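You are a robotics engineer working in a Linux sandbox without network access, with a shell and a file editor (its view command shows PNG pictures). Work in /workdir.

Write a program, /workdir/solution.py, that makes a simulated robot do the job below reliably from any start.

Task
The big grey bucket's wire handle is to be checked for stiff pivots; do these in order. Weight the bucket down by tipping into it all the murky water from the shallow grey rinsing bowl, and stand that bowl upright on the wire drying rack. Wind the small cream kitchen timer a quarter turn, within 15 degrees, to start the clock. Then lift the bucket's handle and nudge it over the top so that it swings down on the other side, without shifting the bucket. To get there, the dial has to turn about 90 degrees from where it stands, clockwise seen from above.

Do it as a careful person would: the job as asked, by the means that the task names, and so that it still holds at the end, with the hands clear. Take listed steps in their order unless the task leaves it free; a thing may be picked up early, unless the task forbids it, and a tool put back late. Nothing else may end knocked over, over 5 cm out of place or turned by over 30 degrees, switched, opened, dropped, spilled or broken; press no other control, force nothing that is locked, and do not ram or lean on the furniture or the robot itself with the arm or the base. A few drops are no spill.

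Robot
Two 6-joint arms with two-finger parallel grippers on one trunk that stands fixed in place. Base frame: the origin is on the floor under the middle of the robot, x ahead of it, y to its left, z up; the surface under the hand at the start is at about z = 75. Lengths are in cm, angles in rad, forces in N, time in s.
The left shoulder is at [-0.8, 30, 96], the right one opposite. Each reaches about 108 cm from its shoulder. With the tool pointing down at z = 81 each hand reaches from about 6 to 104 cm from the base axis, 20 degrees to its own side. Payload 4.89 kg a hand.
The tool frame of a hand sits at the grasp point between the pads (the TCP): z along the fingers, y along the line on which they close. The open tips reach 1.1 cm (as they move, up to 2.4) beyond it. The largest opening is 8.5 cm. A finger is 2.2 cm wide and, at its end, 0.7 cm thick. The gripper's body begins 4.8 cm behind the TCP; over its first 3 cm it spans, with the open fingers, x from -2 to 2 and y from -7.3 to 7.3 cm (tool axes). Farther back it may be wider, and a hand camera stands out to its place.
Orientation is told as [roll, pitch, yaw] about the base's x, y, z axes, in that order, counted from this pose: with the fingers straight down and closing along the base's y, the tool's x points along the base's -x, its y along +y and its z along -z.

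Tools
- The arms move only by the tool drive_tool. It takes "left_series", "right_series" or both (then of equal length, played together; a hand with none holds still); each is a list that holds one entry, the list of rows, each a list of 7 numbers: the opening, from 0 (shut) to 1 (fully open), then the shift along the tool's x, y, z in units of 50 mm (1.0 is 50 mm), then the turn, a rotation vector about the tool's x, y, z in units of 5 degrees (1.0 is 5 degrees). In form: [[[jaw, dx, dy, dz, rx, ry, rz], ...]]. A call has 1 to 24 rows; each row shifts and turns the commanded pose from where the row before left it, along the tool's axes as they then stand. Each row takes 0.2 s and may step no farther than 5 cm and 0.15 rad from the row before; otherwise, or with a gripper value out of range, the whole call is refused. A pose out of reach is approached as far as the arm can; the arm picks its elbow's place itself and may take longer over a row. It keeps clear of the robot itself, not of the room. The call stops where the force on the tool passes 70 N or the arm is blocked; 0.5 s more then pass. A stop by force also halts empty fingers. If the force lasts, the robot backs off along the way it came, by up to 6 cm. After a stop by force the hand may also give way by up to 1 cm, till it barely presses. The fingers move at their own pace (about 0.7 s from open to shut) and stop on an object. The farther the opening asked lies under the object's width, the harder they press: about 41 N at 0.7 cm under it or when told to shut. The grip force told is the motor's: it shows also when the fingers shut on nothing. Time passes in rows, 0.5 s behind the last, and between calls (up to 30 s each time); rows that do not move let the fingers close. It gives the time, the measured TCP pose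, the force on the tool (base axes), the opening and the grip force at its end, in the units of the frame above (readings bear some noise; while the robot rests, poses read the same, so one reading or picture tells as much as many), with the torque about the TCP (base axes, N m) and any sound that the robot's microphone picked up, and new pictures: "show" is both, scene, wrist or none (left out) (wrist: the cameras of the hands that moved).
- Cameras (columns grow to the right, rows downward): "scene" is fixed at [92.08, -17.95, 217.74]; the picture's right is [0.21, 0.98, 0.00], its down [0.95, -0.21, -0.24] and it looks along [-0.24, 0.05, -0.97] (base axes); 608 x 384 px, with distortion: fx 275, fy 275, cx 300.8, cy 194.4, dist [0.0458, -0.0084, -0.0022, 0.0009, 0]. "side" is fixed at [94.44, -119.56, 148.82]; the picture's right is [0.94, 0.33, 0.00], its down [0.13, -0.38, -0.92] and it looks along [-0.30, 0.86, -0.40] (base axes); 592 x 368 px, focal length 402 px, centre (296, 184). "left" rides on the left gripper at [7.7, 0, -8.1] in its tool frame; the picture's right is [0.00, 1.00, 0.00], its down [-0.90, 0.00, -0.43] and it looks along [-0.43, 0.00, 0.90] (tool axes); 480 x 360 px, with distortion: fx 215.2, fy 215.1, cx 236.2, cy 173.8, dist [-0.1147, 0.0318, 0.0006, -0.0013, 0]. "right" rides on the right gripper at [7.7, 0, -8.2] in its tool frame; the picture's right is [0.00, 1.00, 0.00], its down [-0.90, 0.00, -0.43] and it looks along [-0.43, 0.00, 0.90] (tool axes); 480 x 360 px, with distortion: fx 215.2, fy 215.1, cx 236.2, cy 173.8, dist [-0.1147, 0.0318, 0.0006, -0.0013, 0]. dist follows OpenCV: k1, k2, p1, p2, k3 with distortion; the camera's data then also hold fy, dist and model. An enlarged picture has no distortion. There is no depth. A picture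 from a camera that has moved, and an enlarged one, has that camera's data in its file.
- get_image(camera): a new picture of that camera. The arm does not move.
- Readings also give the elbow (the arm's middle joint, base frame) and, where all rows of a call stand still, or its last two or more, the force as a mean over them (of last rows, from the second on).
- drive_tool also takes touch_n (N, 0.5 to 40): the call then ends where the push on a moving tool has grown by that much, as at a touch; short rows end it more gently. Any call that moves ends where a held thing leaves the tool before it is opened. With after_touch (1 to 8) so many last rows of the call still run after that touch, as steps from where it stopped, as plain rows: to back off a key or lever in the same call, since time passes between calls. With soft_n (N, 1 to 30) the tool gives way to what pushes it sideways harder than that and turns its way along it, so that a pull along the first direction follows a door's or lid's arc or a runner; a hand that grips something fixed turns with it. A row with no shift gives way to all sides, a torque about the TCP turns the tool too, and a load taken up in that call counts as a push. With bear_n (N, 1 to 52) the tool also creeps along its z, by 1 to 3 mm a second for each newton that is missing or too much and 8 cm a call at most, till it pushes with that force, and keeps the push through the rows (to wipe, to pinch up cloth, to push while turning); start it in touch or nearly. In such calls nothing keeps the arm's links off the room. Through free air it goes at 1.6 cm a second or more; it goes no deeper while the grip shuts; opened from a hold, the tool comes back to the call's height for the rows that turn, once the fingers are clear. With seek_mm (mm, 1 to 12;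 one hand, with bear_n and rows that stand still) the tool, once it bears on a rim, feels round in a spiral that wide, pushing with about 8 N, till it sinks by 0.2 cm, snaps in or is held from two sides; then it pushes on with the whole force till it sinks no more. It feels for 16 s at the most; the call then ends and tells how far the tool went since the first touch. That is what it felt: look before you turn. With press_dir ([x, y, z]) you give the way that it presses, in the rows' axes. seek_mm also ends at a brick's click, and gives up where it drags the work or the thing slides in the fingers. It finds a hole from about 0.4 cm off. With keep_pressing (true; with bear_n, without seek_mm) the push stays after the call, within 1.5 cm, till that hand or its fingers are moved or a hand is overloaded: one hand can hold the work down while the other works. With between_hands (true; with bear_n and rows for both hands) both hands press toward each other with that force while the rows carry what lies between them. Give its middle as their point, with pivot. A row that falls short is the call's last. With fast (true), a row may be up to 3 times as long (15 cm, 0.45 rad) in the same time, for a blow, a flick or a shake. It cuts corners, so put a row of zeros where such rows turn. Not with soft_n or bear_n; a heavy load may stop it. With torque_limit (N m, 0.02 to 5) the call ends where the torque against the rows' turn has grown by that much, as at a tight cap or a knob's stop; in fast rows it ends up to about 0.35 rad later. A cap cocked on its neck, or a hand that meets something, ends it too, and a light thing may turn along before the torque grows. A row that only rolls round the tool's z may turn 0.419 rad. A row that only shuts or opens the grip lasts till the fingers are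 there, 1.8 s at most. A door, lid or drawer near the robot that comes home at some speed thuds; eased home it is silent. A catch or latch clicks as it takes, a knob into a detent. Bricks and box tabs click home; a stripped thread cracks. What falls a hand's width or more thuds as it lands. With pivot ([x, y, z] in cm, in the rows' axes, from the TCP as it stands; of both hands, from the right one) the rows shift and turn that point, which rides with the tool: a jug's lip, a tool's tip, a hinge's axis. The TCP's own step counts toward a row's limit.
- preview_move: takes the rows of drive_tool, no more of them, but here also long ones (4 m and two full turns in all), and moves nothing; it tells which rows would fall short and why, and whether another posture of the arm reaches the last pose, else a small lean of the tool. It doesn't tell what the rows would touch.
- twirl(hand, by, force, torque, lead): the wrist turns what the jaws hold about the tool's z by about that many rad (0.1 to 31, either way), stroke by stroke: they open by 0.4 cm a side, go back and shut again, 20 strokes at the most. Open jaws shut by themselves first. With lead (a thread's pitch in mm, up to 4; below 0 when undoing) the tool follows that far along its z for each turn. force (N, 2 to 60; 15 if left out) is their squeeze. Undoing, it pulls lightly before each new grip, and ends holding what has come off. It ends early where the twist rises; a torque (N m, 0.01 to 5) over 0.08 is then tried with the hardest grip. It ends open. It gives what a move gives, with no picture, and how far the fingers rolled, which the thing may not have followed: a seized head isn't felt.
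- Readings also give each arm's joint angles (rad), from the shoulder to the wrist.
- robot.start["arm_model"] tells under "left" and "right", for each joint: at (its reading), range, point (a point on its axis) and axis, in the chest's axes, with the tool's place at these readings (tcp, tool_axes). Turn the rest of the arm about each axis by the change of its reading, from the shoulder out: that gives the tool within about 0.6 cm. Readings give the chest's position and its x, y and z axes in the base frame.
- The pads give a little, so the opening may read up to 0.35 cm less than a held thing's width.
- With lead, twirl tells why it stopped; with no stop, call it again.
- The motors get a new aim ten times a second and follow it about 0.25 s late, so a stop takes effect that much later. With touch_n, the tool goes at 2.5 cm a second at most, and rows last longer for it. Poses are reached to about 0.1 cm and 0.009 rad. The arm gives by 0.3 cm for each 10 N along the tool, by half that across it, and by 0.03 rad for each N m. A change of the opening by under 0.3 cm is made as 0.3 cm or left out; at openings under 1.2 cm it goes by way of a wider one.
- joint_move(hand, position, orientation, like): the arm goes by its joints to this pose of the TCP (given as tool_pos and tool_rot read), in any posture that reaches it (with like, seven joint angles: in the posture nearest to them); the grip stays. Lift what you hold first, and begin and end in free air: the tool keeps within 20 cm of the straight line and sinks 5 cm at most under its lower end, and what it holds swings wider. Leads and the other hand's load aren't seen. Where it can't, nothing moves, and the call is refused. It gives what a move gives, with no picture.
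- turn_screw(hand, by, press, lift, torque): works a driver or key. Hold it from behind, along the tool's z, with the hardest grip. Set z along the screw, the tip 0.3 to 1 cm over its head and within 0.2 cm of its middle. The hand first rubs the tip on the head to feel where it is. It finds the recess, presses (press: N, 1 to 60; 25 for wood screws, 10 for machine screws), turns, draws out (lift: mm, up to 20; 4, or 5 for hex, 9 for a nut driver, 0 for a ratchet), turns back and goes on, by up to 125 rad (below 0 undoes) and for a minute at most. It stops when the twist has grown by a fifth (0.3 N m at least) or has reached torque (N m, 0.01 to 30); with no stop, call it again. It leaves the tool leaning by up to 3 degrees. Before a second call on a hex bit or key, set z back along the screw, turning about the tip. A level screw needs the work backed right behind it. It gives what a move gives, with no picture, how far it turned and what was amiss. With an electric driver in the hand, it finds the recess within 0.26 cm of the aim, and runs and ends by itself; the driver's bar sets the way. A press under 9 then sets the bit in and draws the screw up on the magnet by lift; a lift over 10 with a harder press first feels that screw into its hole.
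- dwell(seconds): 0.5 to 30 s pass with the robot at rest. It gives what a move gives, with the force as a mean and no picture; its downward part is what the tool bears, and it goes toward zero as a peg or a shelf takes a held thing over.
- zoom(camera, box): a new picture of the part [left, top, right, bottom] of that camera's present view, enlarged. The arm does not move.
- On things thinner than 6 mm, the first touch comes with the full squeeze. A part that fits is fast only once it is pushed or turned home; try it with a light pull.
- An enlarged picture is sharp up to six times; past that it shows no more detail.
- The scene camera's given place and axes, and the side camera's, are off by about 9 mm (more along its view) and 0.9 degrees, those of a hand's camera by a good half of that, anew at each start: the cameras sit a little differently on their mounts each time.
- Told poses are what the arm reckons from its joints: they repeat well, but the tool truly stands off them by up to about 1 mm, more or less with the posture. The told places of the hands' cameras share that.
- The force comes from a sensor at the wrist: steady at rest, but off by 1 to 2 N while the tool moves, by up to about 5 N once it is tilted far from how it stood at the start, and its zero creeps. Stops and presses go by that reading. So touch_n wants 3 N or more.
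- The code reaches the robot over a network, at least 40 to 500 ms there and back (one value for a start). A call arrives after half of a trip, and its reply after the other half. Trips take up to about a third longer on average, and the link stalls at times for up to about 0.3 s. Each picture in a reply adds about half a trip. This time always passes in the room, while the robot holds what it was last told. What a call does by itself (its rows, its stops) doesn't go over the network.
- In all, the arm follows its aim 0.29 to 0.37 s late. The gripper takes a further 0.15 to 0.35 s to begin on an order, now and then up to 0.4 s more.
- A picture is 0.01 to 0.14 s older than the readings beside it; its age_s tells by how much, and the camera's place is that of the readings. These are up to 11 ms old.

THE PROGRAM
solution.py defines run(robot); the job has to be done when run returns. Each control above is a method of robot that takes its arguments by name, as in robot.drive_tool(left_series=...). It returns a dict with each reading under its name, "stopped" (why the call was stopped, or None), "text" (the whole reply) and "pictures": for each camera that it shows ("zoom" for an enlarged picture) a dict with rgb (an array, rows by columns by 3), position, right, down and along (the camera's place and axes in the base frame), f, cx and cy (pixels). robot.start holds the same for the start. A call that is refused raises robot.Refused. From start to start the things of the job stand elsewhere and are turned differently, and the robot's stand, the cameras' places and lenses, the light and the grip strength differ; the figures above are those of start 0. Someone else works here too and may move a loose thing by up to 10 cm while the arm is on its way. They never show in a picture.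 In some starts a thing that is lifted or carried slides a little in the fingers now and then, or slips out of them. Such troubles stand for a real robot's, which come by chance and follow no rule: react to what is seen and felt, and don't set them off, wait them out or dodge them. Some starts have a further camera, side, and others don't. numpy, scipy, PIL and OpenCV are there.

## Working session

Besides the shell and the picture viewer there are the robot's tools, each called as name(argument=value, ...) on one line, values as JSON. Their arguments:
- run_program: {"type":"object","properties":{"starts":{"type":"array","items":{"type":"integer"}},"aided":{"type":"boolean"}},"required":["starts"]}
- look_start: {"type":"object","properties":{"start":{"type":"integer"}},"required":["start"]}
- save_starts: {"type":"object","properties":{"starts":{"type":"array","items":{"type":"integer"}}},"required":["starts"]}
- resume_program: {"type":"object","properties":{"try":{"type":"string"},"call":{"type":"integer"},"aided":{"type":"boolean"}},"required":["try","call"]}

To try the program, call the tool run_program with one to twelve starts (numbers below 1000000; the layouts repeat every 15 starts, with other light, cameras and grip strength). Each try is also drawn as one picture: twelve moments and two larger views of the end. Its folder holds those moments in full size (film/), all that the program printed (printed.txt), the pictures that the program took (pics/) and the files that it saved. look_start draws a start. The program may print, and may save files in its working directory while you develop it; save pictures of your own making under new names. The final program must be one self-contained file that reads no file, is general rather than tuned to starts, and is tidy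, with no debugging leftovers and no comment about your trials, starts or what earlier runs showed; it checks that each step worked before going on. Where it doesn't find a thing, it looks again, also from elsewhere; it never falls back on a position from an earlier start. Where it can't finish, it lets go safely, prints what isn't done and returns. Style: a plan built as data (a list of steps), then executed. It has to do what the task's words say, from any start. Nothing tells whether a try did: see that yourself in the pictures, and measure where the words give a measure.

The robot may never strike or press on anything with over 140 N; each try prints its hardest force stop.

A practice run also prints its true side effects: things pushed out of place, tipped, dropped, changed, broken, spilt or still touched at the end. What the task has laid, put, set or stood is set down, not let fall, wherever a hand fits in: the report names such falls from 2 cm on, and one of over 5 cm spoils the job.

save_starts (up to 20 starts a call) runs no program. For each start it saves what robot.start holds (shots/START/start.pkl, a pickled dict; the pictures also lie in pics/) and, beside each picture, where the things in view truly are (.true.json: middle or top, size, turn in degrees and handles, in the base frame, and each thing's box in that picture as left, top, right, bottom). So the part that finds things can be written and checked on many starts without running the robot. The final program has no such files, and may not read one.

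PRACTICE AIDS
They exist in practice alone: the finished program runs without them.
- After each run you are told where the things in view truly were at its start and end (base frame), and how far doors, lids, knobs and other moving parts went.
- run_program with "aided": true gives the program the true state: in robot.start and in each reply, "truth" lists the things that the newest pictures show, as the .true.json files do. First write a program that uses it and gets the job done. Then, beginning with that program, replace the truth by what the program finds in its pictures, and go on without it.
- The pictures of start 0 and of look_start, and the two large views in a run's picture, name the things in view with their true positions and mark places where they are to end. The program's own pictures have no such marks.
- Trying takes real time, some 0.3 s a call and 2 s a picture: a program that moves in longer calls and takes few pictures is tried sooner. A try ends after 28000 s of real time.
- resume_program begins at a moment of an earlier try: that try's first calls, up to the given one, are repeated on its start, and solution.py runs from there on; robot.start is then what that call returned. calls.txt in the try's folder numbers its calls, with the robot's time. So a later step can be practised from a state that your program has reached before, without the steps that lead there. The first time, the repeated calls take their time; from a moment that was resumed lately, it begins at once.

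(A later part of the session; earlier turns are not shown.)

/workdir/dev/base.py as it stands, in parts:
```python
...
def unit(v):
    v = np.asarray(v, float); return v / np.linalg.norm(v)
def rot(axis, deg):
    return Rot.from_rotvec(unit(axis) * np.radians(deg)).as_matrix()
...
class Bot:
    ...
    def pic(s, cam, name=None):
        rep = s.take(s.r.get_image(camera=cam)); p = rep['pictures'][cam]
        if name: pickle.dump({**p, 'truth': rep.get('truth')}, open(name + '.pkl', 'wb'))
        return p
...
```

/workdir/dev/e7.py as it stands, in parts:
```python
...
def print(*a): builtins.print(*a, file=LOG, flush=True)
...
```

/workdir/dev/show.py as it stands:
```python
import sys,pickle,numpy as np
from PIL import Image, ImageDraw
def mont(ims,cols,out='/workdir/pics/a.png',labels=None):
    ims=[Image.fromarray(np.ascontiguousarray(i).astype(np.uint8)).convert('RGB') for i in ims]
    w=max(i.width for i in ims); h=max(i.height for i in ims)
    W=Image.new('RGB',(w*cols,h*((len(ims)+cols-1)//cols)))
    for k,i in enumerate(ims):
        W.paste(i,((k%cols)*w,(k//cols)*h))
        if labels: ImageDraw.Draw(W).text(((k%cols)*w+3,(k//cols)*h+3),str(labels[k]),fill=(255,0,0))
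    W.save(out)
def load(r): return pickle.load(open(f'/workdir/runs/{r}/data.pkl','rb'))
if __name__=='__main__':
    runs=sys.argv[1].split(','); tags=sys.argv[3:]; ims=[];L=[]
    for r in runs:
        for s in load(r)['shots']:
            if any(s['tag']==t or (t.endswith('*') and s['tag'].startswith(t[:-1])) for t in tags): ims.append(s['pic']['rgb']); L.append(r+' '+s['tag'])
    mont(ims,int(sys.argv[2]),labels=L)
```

View /workdir/pics/a.png

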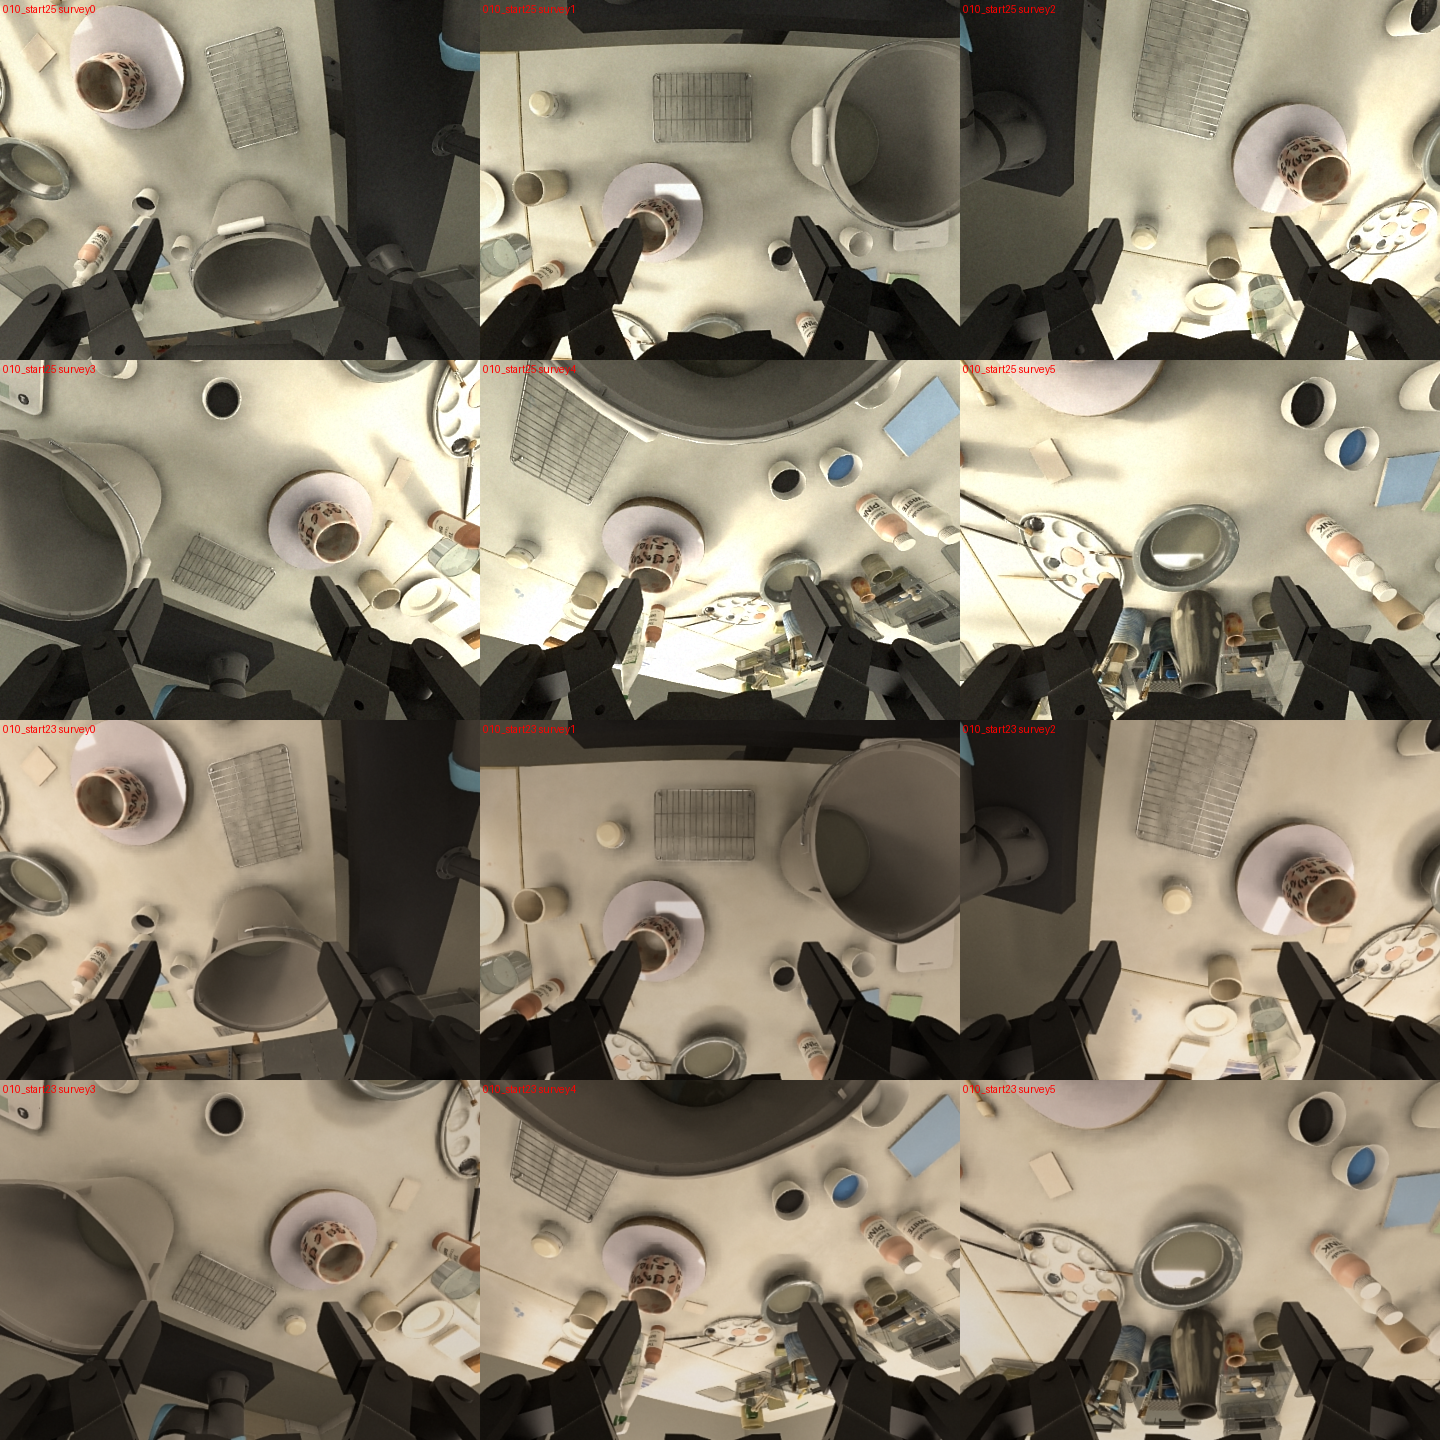

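```bash
cd /workdir/dev; cat > c1.py <<'E'
from base import *
from show import *
from scipy.optimize import least_squares
import itertools,sys
class Shot:
    def __init__(s, pic):
        s.rgb = pic['rgb']; s.p0 = np.array(pic['position'], float)
        u, _, vt = np.linalg.svd(np.column_stack([pic['right'], pic['down'], pic['along']])); s.R0 = u @ vt
        s.K = np.array([[pic['f'], 0, pic['cx']], [0, pic.get('fy', pic['f']), pic['cy']], [0, 0, 1.]])
        s.dist = np.array(pic.get('dist', np.zeros(5)), float); s.mount(np.zeros(6))
        s.grey = cv2.cvtColor(s.rgb, cv2.COLOR_RGB2GRAY).astype(np.float32)
    def mount(s, e):
        s.p = s.p0 + s.R0 @ e[:3]; s.R = s.R0 @ Rot.from_rotvec(e[3:]).as_matrix()
    def project(s, P):
        d = (np.asarray(P, float) - s.p) @ s.R; z = np.maximum(d[..., 2], 1e-3); x = d[..., 0] / z; y = d[..., 1] / z
        k = s.dist; r2 = x * x + y * y; q = np.minimum(r2, 3); g = 1 + q * (k[0] + q * (k[1] + q * k[4]))
        u = x * g + 2 * k[2] * x * y + k[3] * (q + 2 * np.minimum(x * x, 3)); v = y * g + k[2] * (q + 2 * np.minimum(y * y, 3)) + 2 * k[3] * x * y
        return np.stack([s.K[0, 0] * u + s.K[0, 2], s.K[1, 1] * v + s.K[1, 2]], -1)
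    def local(s, P):
        return (np.asarray(P) - s.p) @ s.R
def finger_mask(shape):
    m = np.ones(shape, np.uint8)
    cv2.fillPoly(m, [np.array([[0, 290], [90, 255], [130, 205], [175, 205], [175, 320], [300, 320], [300, 205], [345, 205], [385, 255], [480, 290], [480, 360], [0, 360]])], 0)
    return m
def plan_view(sh, z, lo, hi, res):
    xs = np.arange(lo[0], hi[0], res); ys = np.arange(lo[1], hi[1], res)
    P = np.stack([*np.meshgrid(xs, ys, indexing='ij'), np.full((len(xs), len(ys)), z)], -1)
    uv = sh.project(P).astype(np.float32)
    img = cv2.remap(sh.grey, uv[..., 0], uv[..., 1], cv2.INTER_CUBIC)
    ok = cv2.remap(finger_mask(sh.grey.shape), uv[..., 0], uv[..., 1], cv2.INTER_NEAREST)
    d = P - sh.p; steep = -d[..., 2] / np.linalg.norm(d, axis=-1) > 0.55
    return img, (ok > 0) & steep
def matches(shots, res=0.2, lo=(20, -90), hi=(130, 50)):
    out = []; W = 8; S = 14
    for z in (76., 82., 88.):
        V = [plan_view(s, z, lo, hi, res) for s in shots]
        V = [(cv2.GaussianBlur(i, (0, 0), 1.0), cv2.erode(m.astype(np.uint8), np.ones((2 * (W + S) + 3,) * 2, np.uint8), borderValue=0)) for i, m in V]
        for a, b in itertools.combinations(range(len(shots)), 2):
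            m = V[a][1] & V[b][1]
            pts = cv2.goodFeaturesToTrack(V[a][0], 120, 0.02, 8, mask=m, blockSize=7)
            if pts is None: continue
            for c, r in pts[:, 0].astype(int):
                T = V[a][0][r - W:r + W + 1, c - W:c + W + 1]; I = V[b][0][r - W - S:r + W + S + 1, c - W - S:c + W + S + 1]
                C = cv2.matchTemplate(I, T, cv2.TM_CCOEFF_NORMED); i, j = np.unravel_index(C.argmax(), C.shape)
                if C[i, j] < 0.88 or min(i, j) < 1 or max(i, j) > 2 * S - 1: continue
                C2 = C.copy(); C2[max(0, i - 3):i + 4, max(0, j - 3):j + 4] = -1
                if 1 - C2.max() < 2.0 * (1 - C[i, j]): continue
                n = C[i - 1:i + 2, j - 1:j + 2]
                g = np.array([n[2, 1] - n[0, 1], n[1, 2] - n[1, 0]]) / 2; x = (n[2, 2] + n[0, 0] - n[0, 2] - n[2, 0]) / 4
                Hs = np.array([[n[2, 1] + n[0, 1] - 2 * n[1, 1], x], [x, n[1, 2] + n[1, 0] - 2 * n[1, 1]]])
                if np.linalg.eigvalsh(Hs)[1] > -0.01: continue
                d = np.array([i - S, j - S]) - np.linalg.solve(Hs, g)
                Pa = np.r_[np.array(lo) + res * np.array([r, c]), z]; Pb = Pa + np.r_[res * d, 0]
                out.append((a, b, unit(shots[a].local(Pa)), unit(shots[b].local(Pb))))
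    return out
def calibrate(shots, M):
    a = np.array([m[0] for m in M]); b = np.array([m[1] for m in M]); ra = np.array([m[2] for m in M]); rb = np.array([m[3] for m in M])
    p0 = np.array([s.p0 for s in shots]); R0s = np.array([s.R0 for s in shots])
    def gaps(e):
        p = p0 + R0s @ e[:3]; R = R0s @ Rot.from_rotvec(e[3:]).as_matrix()
        u = np.einsum('nij,nj->ni', R[a], ra); v = np.einsum('nij,nj->ni', R[b], rb); t = p[b] - p[a]
        t /= np.linalg.norm(t, axis=1)[:, None]
        nu = np.cross(t, u); nv = np.cross(t, v)
        return 215 * np.sum(nu * v, 1) / np.sqrt(np.sum(nu * nu, 1) + np.sum(nv * nv, 1))
    e = np.zeros(6)
    for sc in (2, 1, 0.4):
        r = least_squares(lambda e: np.r_[gaps(e), 0.3 * e / ([0.5] * 3 + [0.01] * 3)], e, loss='cauchy', f_scale=sc, x_scale=[1] * 3 + [.02] * 3); e = r.x
    g = gaps(e); sd = np.sqrt(np.diag(np.linalg.inv(r.jac.T @ r.jac))) * 0.3
    return e, g, sd
if __name__ == '__main__':
  for run in sys.argv[1:]:
    d = load(run); shots = [Shot(d['start']['pictures']['right'])] + [Shot(s['pic']) for s in d['shots'] if s['tag'].startswith('survey')]
    t = time.time(); M = matches(shots); e, g, sd = calibrate(shots, M)
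    print(run, len(M), (abs(g) < 0.6).sum(), 'med %.2f' % np.median(abs(g)), e[:3], np.degrees(e[3:]), 'sd', sd[:3], np.degrees(sd[3:]), '%.1fs' % (time.time() - t))
    for drop in range(len(shots)):
        e, g, sd = calibrate(shots, [m for m in M if drop not in m[:2]]); print('   drop', drop, len(g), e[:3], np.degrees(e[3:]))
E
python c1.py 010_start2{2,3,4,5,6,7}
```

```text
010_start22 307 266 med 0.17 [ 0.03 -0.1  -0.89] [ 0.04 -0.27  0.88] sd [0.04 0.06 0.09] [0.04 0.04 0.04] 1.1s
   drop 0 145 [ 0.04 -0.02 -0.86] [ 0.15 -0.28  0.92]
   drop 1 193 [-0.04 -0.18 -0.85] [-0.03 -0.2   0.88]
   drop 2 241 [ 0.05  0.24 -1.51] [ 0.05 -0.28  0.83]
   drop 3 180 [ 0.09 -0.14 -0.82] [ 0.08 -0.32  0.87]
   drop 4 250 [ 0.1  -0.13 -0.79] [ 0.02 -0.33  0.88]
   drop 5 271 [ 0.01 -0.11 -0.87] [ 0.04 -0.26  0.89]
   drop 6 255 [ 0.07 -0.1  -0.78] [ 0.06 -0.29  0.85]
010_start23 224 184 med 0.25 [-0.14 -0.16  0.43] [ 0.02  0.06 -0.22] sd [0.07 0.08 0.1 ] [0.07 0.06 0.08] 1.0s
   drop 0 95 [-0.18 -0.32  0.61] [-0.03 -0.    0.05]
   drop 1 139 [-0.26 -0.09  0.63] [ 0.15  0.11 -0.24]
   drop 2 160 [-0.01  0.01  0.09] [-0.08  0.08 -0.57]
   drop 3 142 [-0.2   0.13  0.25] [ 0.27  0.13 -0.04]
   drop 4 191 [-0.13 -0.25  0.24] [-0.13  0.09 -0.49]
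   drop 5 199 [-0.05 -0.09  0.23] [-0.03 -0.   -0.31]
   drop 6 194 [-0.18 -0.26  0.19] [-0.14  0.11 -0.4 ]
010_start24 305 276 med 0.17 [0.28 0.06 0.83] [-0.3  -0.23 -0.17] sd [0.04 0.06 0.09] [0.04 0.04 0.04] 0.9s
   drop 0 125 [0.3  0.14 0.9 ] [-0.14 -0.26 -0.15]
   drop 1 183 [0.26 0.04 0.87] [-0.31 -0.22 -0.21]
   drop 2 241 [0.31 0.43 0.16] [-0.29 -0.24 -0.21]
   drop 3 169 [0.25 0.08 0.78] [-0.27 -0.2  -0.12]
   drop 4 262 [0.32 0.06 0.88] [-0.29 -0.25 -0.17]
   drop 5 286 [0.27 0.09 0.79] [-0.28 -0.22 -0.15]
   drop 6 259 [0.3  0.05 0.9 ] [-0.3  -0.23 -0.16]
010_start25 245 216 med 0.16 [ 0.1   0.07 -0.42] [0.48 0.33 0.61] sd [0.05 0.07 0.08] [0.07 0.05 0.06] 1.0s
   drop 0 90 [ 0.08  0.28 -0.38] [0.73 0.34 0.58]
   drop 1 137 [ 0.08  0.12 -0.36] [0.55 0.32 0.51]
   drop 2 192 [ 0.09  0.05 -0.4 ] [0.48 0.35 0.59]
   drop 3 187 [ 0.12  0.08 -0.43] [0.49 0.32 0.6 ]
   drop 4 207 [ 0.12  0.04 -0.43] [0.44 0.34 0.57]
   drop 5 221 [ 0.12  0.05 -0.41] [0.46 0.32 0.58]
   drop 6 191 [ 0.02 -0.06 -0.41] [0.36 0.35 0.84]
010_start26 204 170 med 0.24 [ 0.06 -0.09  1.78] [-0.72 -0.18  0.09] sd [0.06 0.07 0.1 ] [0.05 0.05 0.05] 1.0s
   drop 0 83 [-0.03  0.06  1.64] [-0.57 -0.1   0.1 ]
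   drop 1 120 [-0.05 -0.12  1.77] [-0.68 -0.1   0.18]
   drop 2 161 [0.08 0.29 1.07] [-0.72 -0.19  0.02]
   drop 3 144 [ 0.02 -0.14  1.78] [-0.77 -0.13  0.04]
   drop 4 168 [ 0.13 -0.06  1.85] [-0.69 -0.23  0.09]
   drop 5 185 [ 0.08 -0.12  1.84] [-0.73 -0.2   0.06]
   drop 6 159 [ 0.1  -0.06  1.89] [-0.64 -0.25  0.25]
010_start27 195 174 med 0.20 [-0.19  0.56  0.07] [-0.09  0.05  0.22] sd [0.06 0.08 0.15] [0.04 0.05 0.06] 0.9s
   drop 0 98 [-0.14  0.68  0.14] [ 0.1 -0.   0.2]
   drop 1 135 [-0.29  0.55  0.05] [-0.08  0.11  0.3 ]
   drop 2 147 [-0.12  0.77 -0.32] [-0.11  0.01  0.14]
   drop 3 104 [-0.21  0.56  0.03] [-0.11  0.06  0.2 ]
   drop 4 158 [-0.25  0.49  0.17] [-0.09  0.12  0.21]
   drop 5 176 [-0.19  0.51  0.18] [-0.08  0.05  0.19]
   drop 6 157 [-0.21  0.49  0.15] [-0.12  0.03  0.36]
```

```bash
cd /workdir/dev; cat > c2.py <<'E'
from c1 import *
def ortho(sh, c, z, half, res):
    xs = np.arange(-half, half, res)
    P = np.stack([*np.meshgrid(c[0] + xs, c[1] + xs, indexing='ij'), np.full((len(xs), len(xs)), z)], -1)
    uv = sh.project(P).astype(np.float32)
    return cv2.remap(sh.rgb, uv[..., 0], uv[..., 1], cv2.INTER_CUBIC)
if __name__ == '__main__':
    ims = []; L = []
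    for run in ('010_start24', '010_start23'):
        d = load(run); shots = [Shot(d['start']['pictures']['right'])] + [Shot(s['pic']) for s in d['shots'] if s['tag'].startswith('survey')]
        e, g, sd = calibrate(shots, matches(shots))
        for s in d['shots']:
            if s['tag'] in ('survey0', 'survey1', 'survey3', 'handle0', 'handle1', 'flipped'):
                sh = Shot(s['pic']); sh.mount(e); im = ortho(sh, s['truth']['slop bucket']['centre'], 101.3, 18, 0.075)
                for r in (13.0,):
                    for a in range(0, 360, 6): cv2.circle(im, (int(240 + r / .075 * np.cos(np.radians(a))), int(240 + r / .075 * np.sin(np.radians(a)))), 1, (255, 0, 0), -1)
                ims.append(im); L.append(run + s['tag'])
    mont(ims, 4, labels=L)
E
python c2.py
```

```text
(no output)
```

View /workdir/pics/a.png

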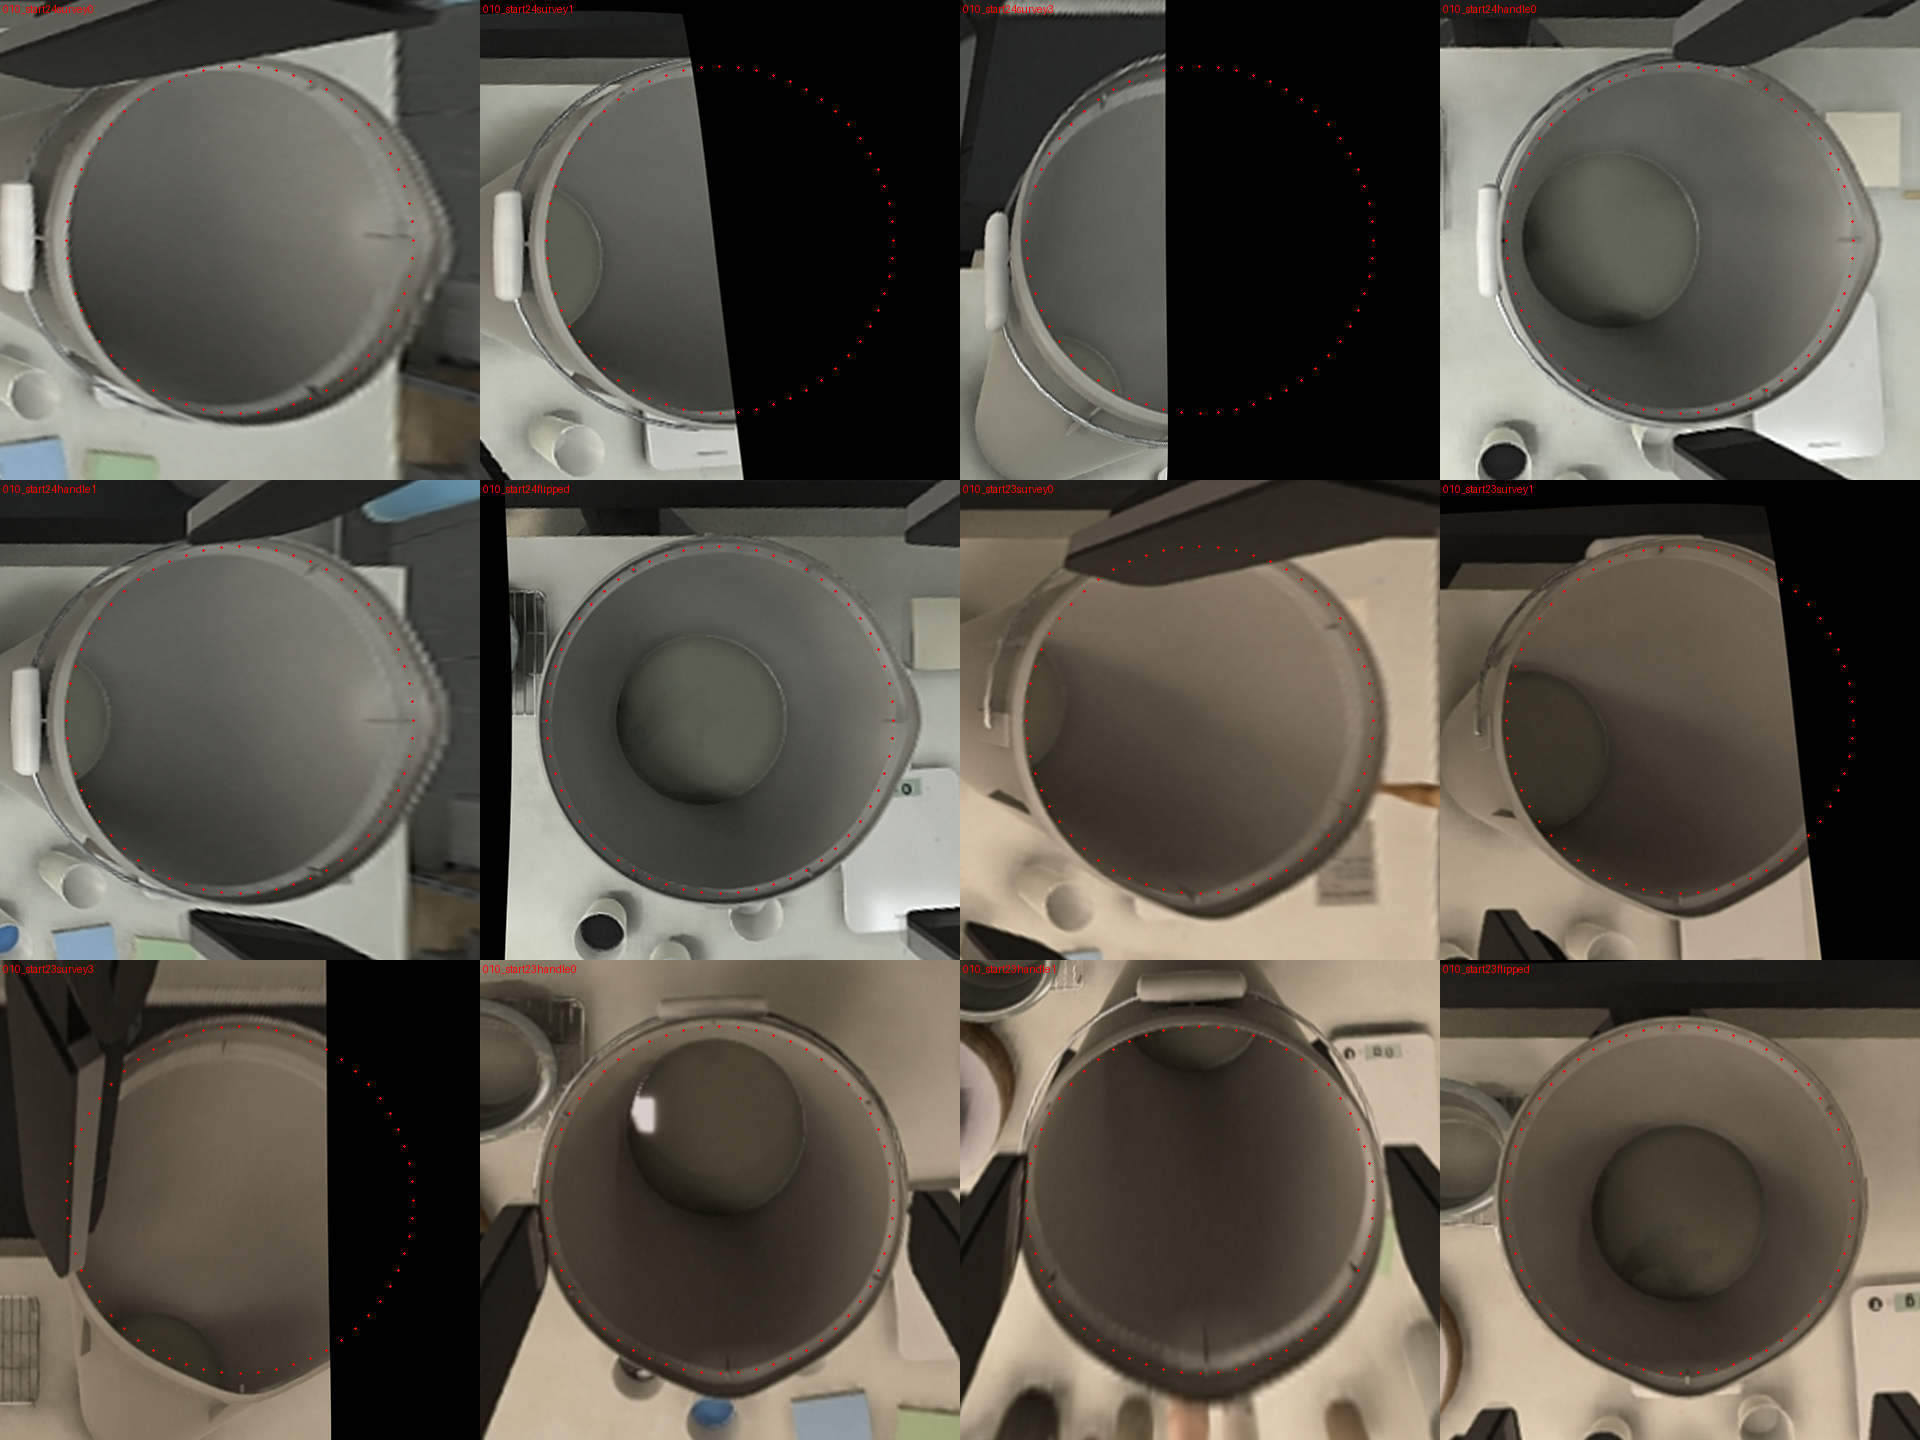

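```bash
cd /workdir/dev; cat > c3.py <<'E'
from c2 import *
ims = []; L = []
for run in ('010_start24', '010_start25'):
    d = load(run); shots = [Shot(d['start']['pictures']['right'])] + [Shot(s['pic']) for s in d['shots'] if s['tag'].startswith('survey')]
    e, g, sd = calibrate(shots, matches(shots))
    for s in d['shots']:
        sh = Shot(s['pic']); sh.mount(e)
        if s['tag'] in ('survey5', 'pre', 'pre2'):
            im = ortho(sh, s['truth']['grey rinsing bowl']['centre'], 81.0, 14.4, 0.06)
            for a in np.radians(range(0, 360, 6)):
                p = rot(Z, -50) @ [10.9 * np.cos(a), 8.5 * np.sin(a), 0]; cv2.circle(im, (int(240 + p[1] / .06), int(240 + p[0] / .06)), 1, (255, 0, 0), -1)
            ims.append(im); L.append(run + s['tag'])
        if s['tag'] in ('survey0', 'survey1', 'survey2'):
            im = ortho(sh, s['truth']['wire drying rack']['top'], 77.1, 12, 0.05)
            for x in (-7, 7):
                for y in np.linspace(-10, 10, 5): cv2.circle(im, (int(240 + y / .05), int(240 + x / .05)), 2, (255, 0, 0), -1)
            ims.append(im); L.append(run + s['tag'])
mont(ims, 4, labels=L)
E
python c3.py; python show.py 010_start24,010_start25,010_start23 6 'before*' 'after*'; mv ../pics/a.png ../pics/b.png; python c3.py
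```

```text
(no output)
```

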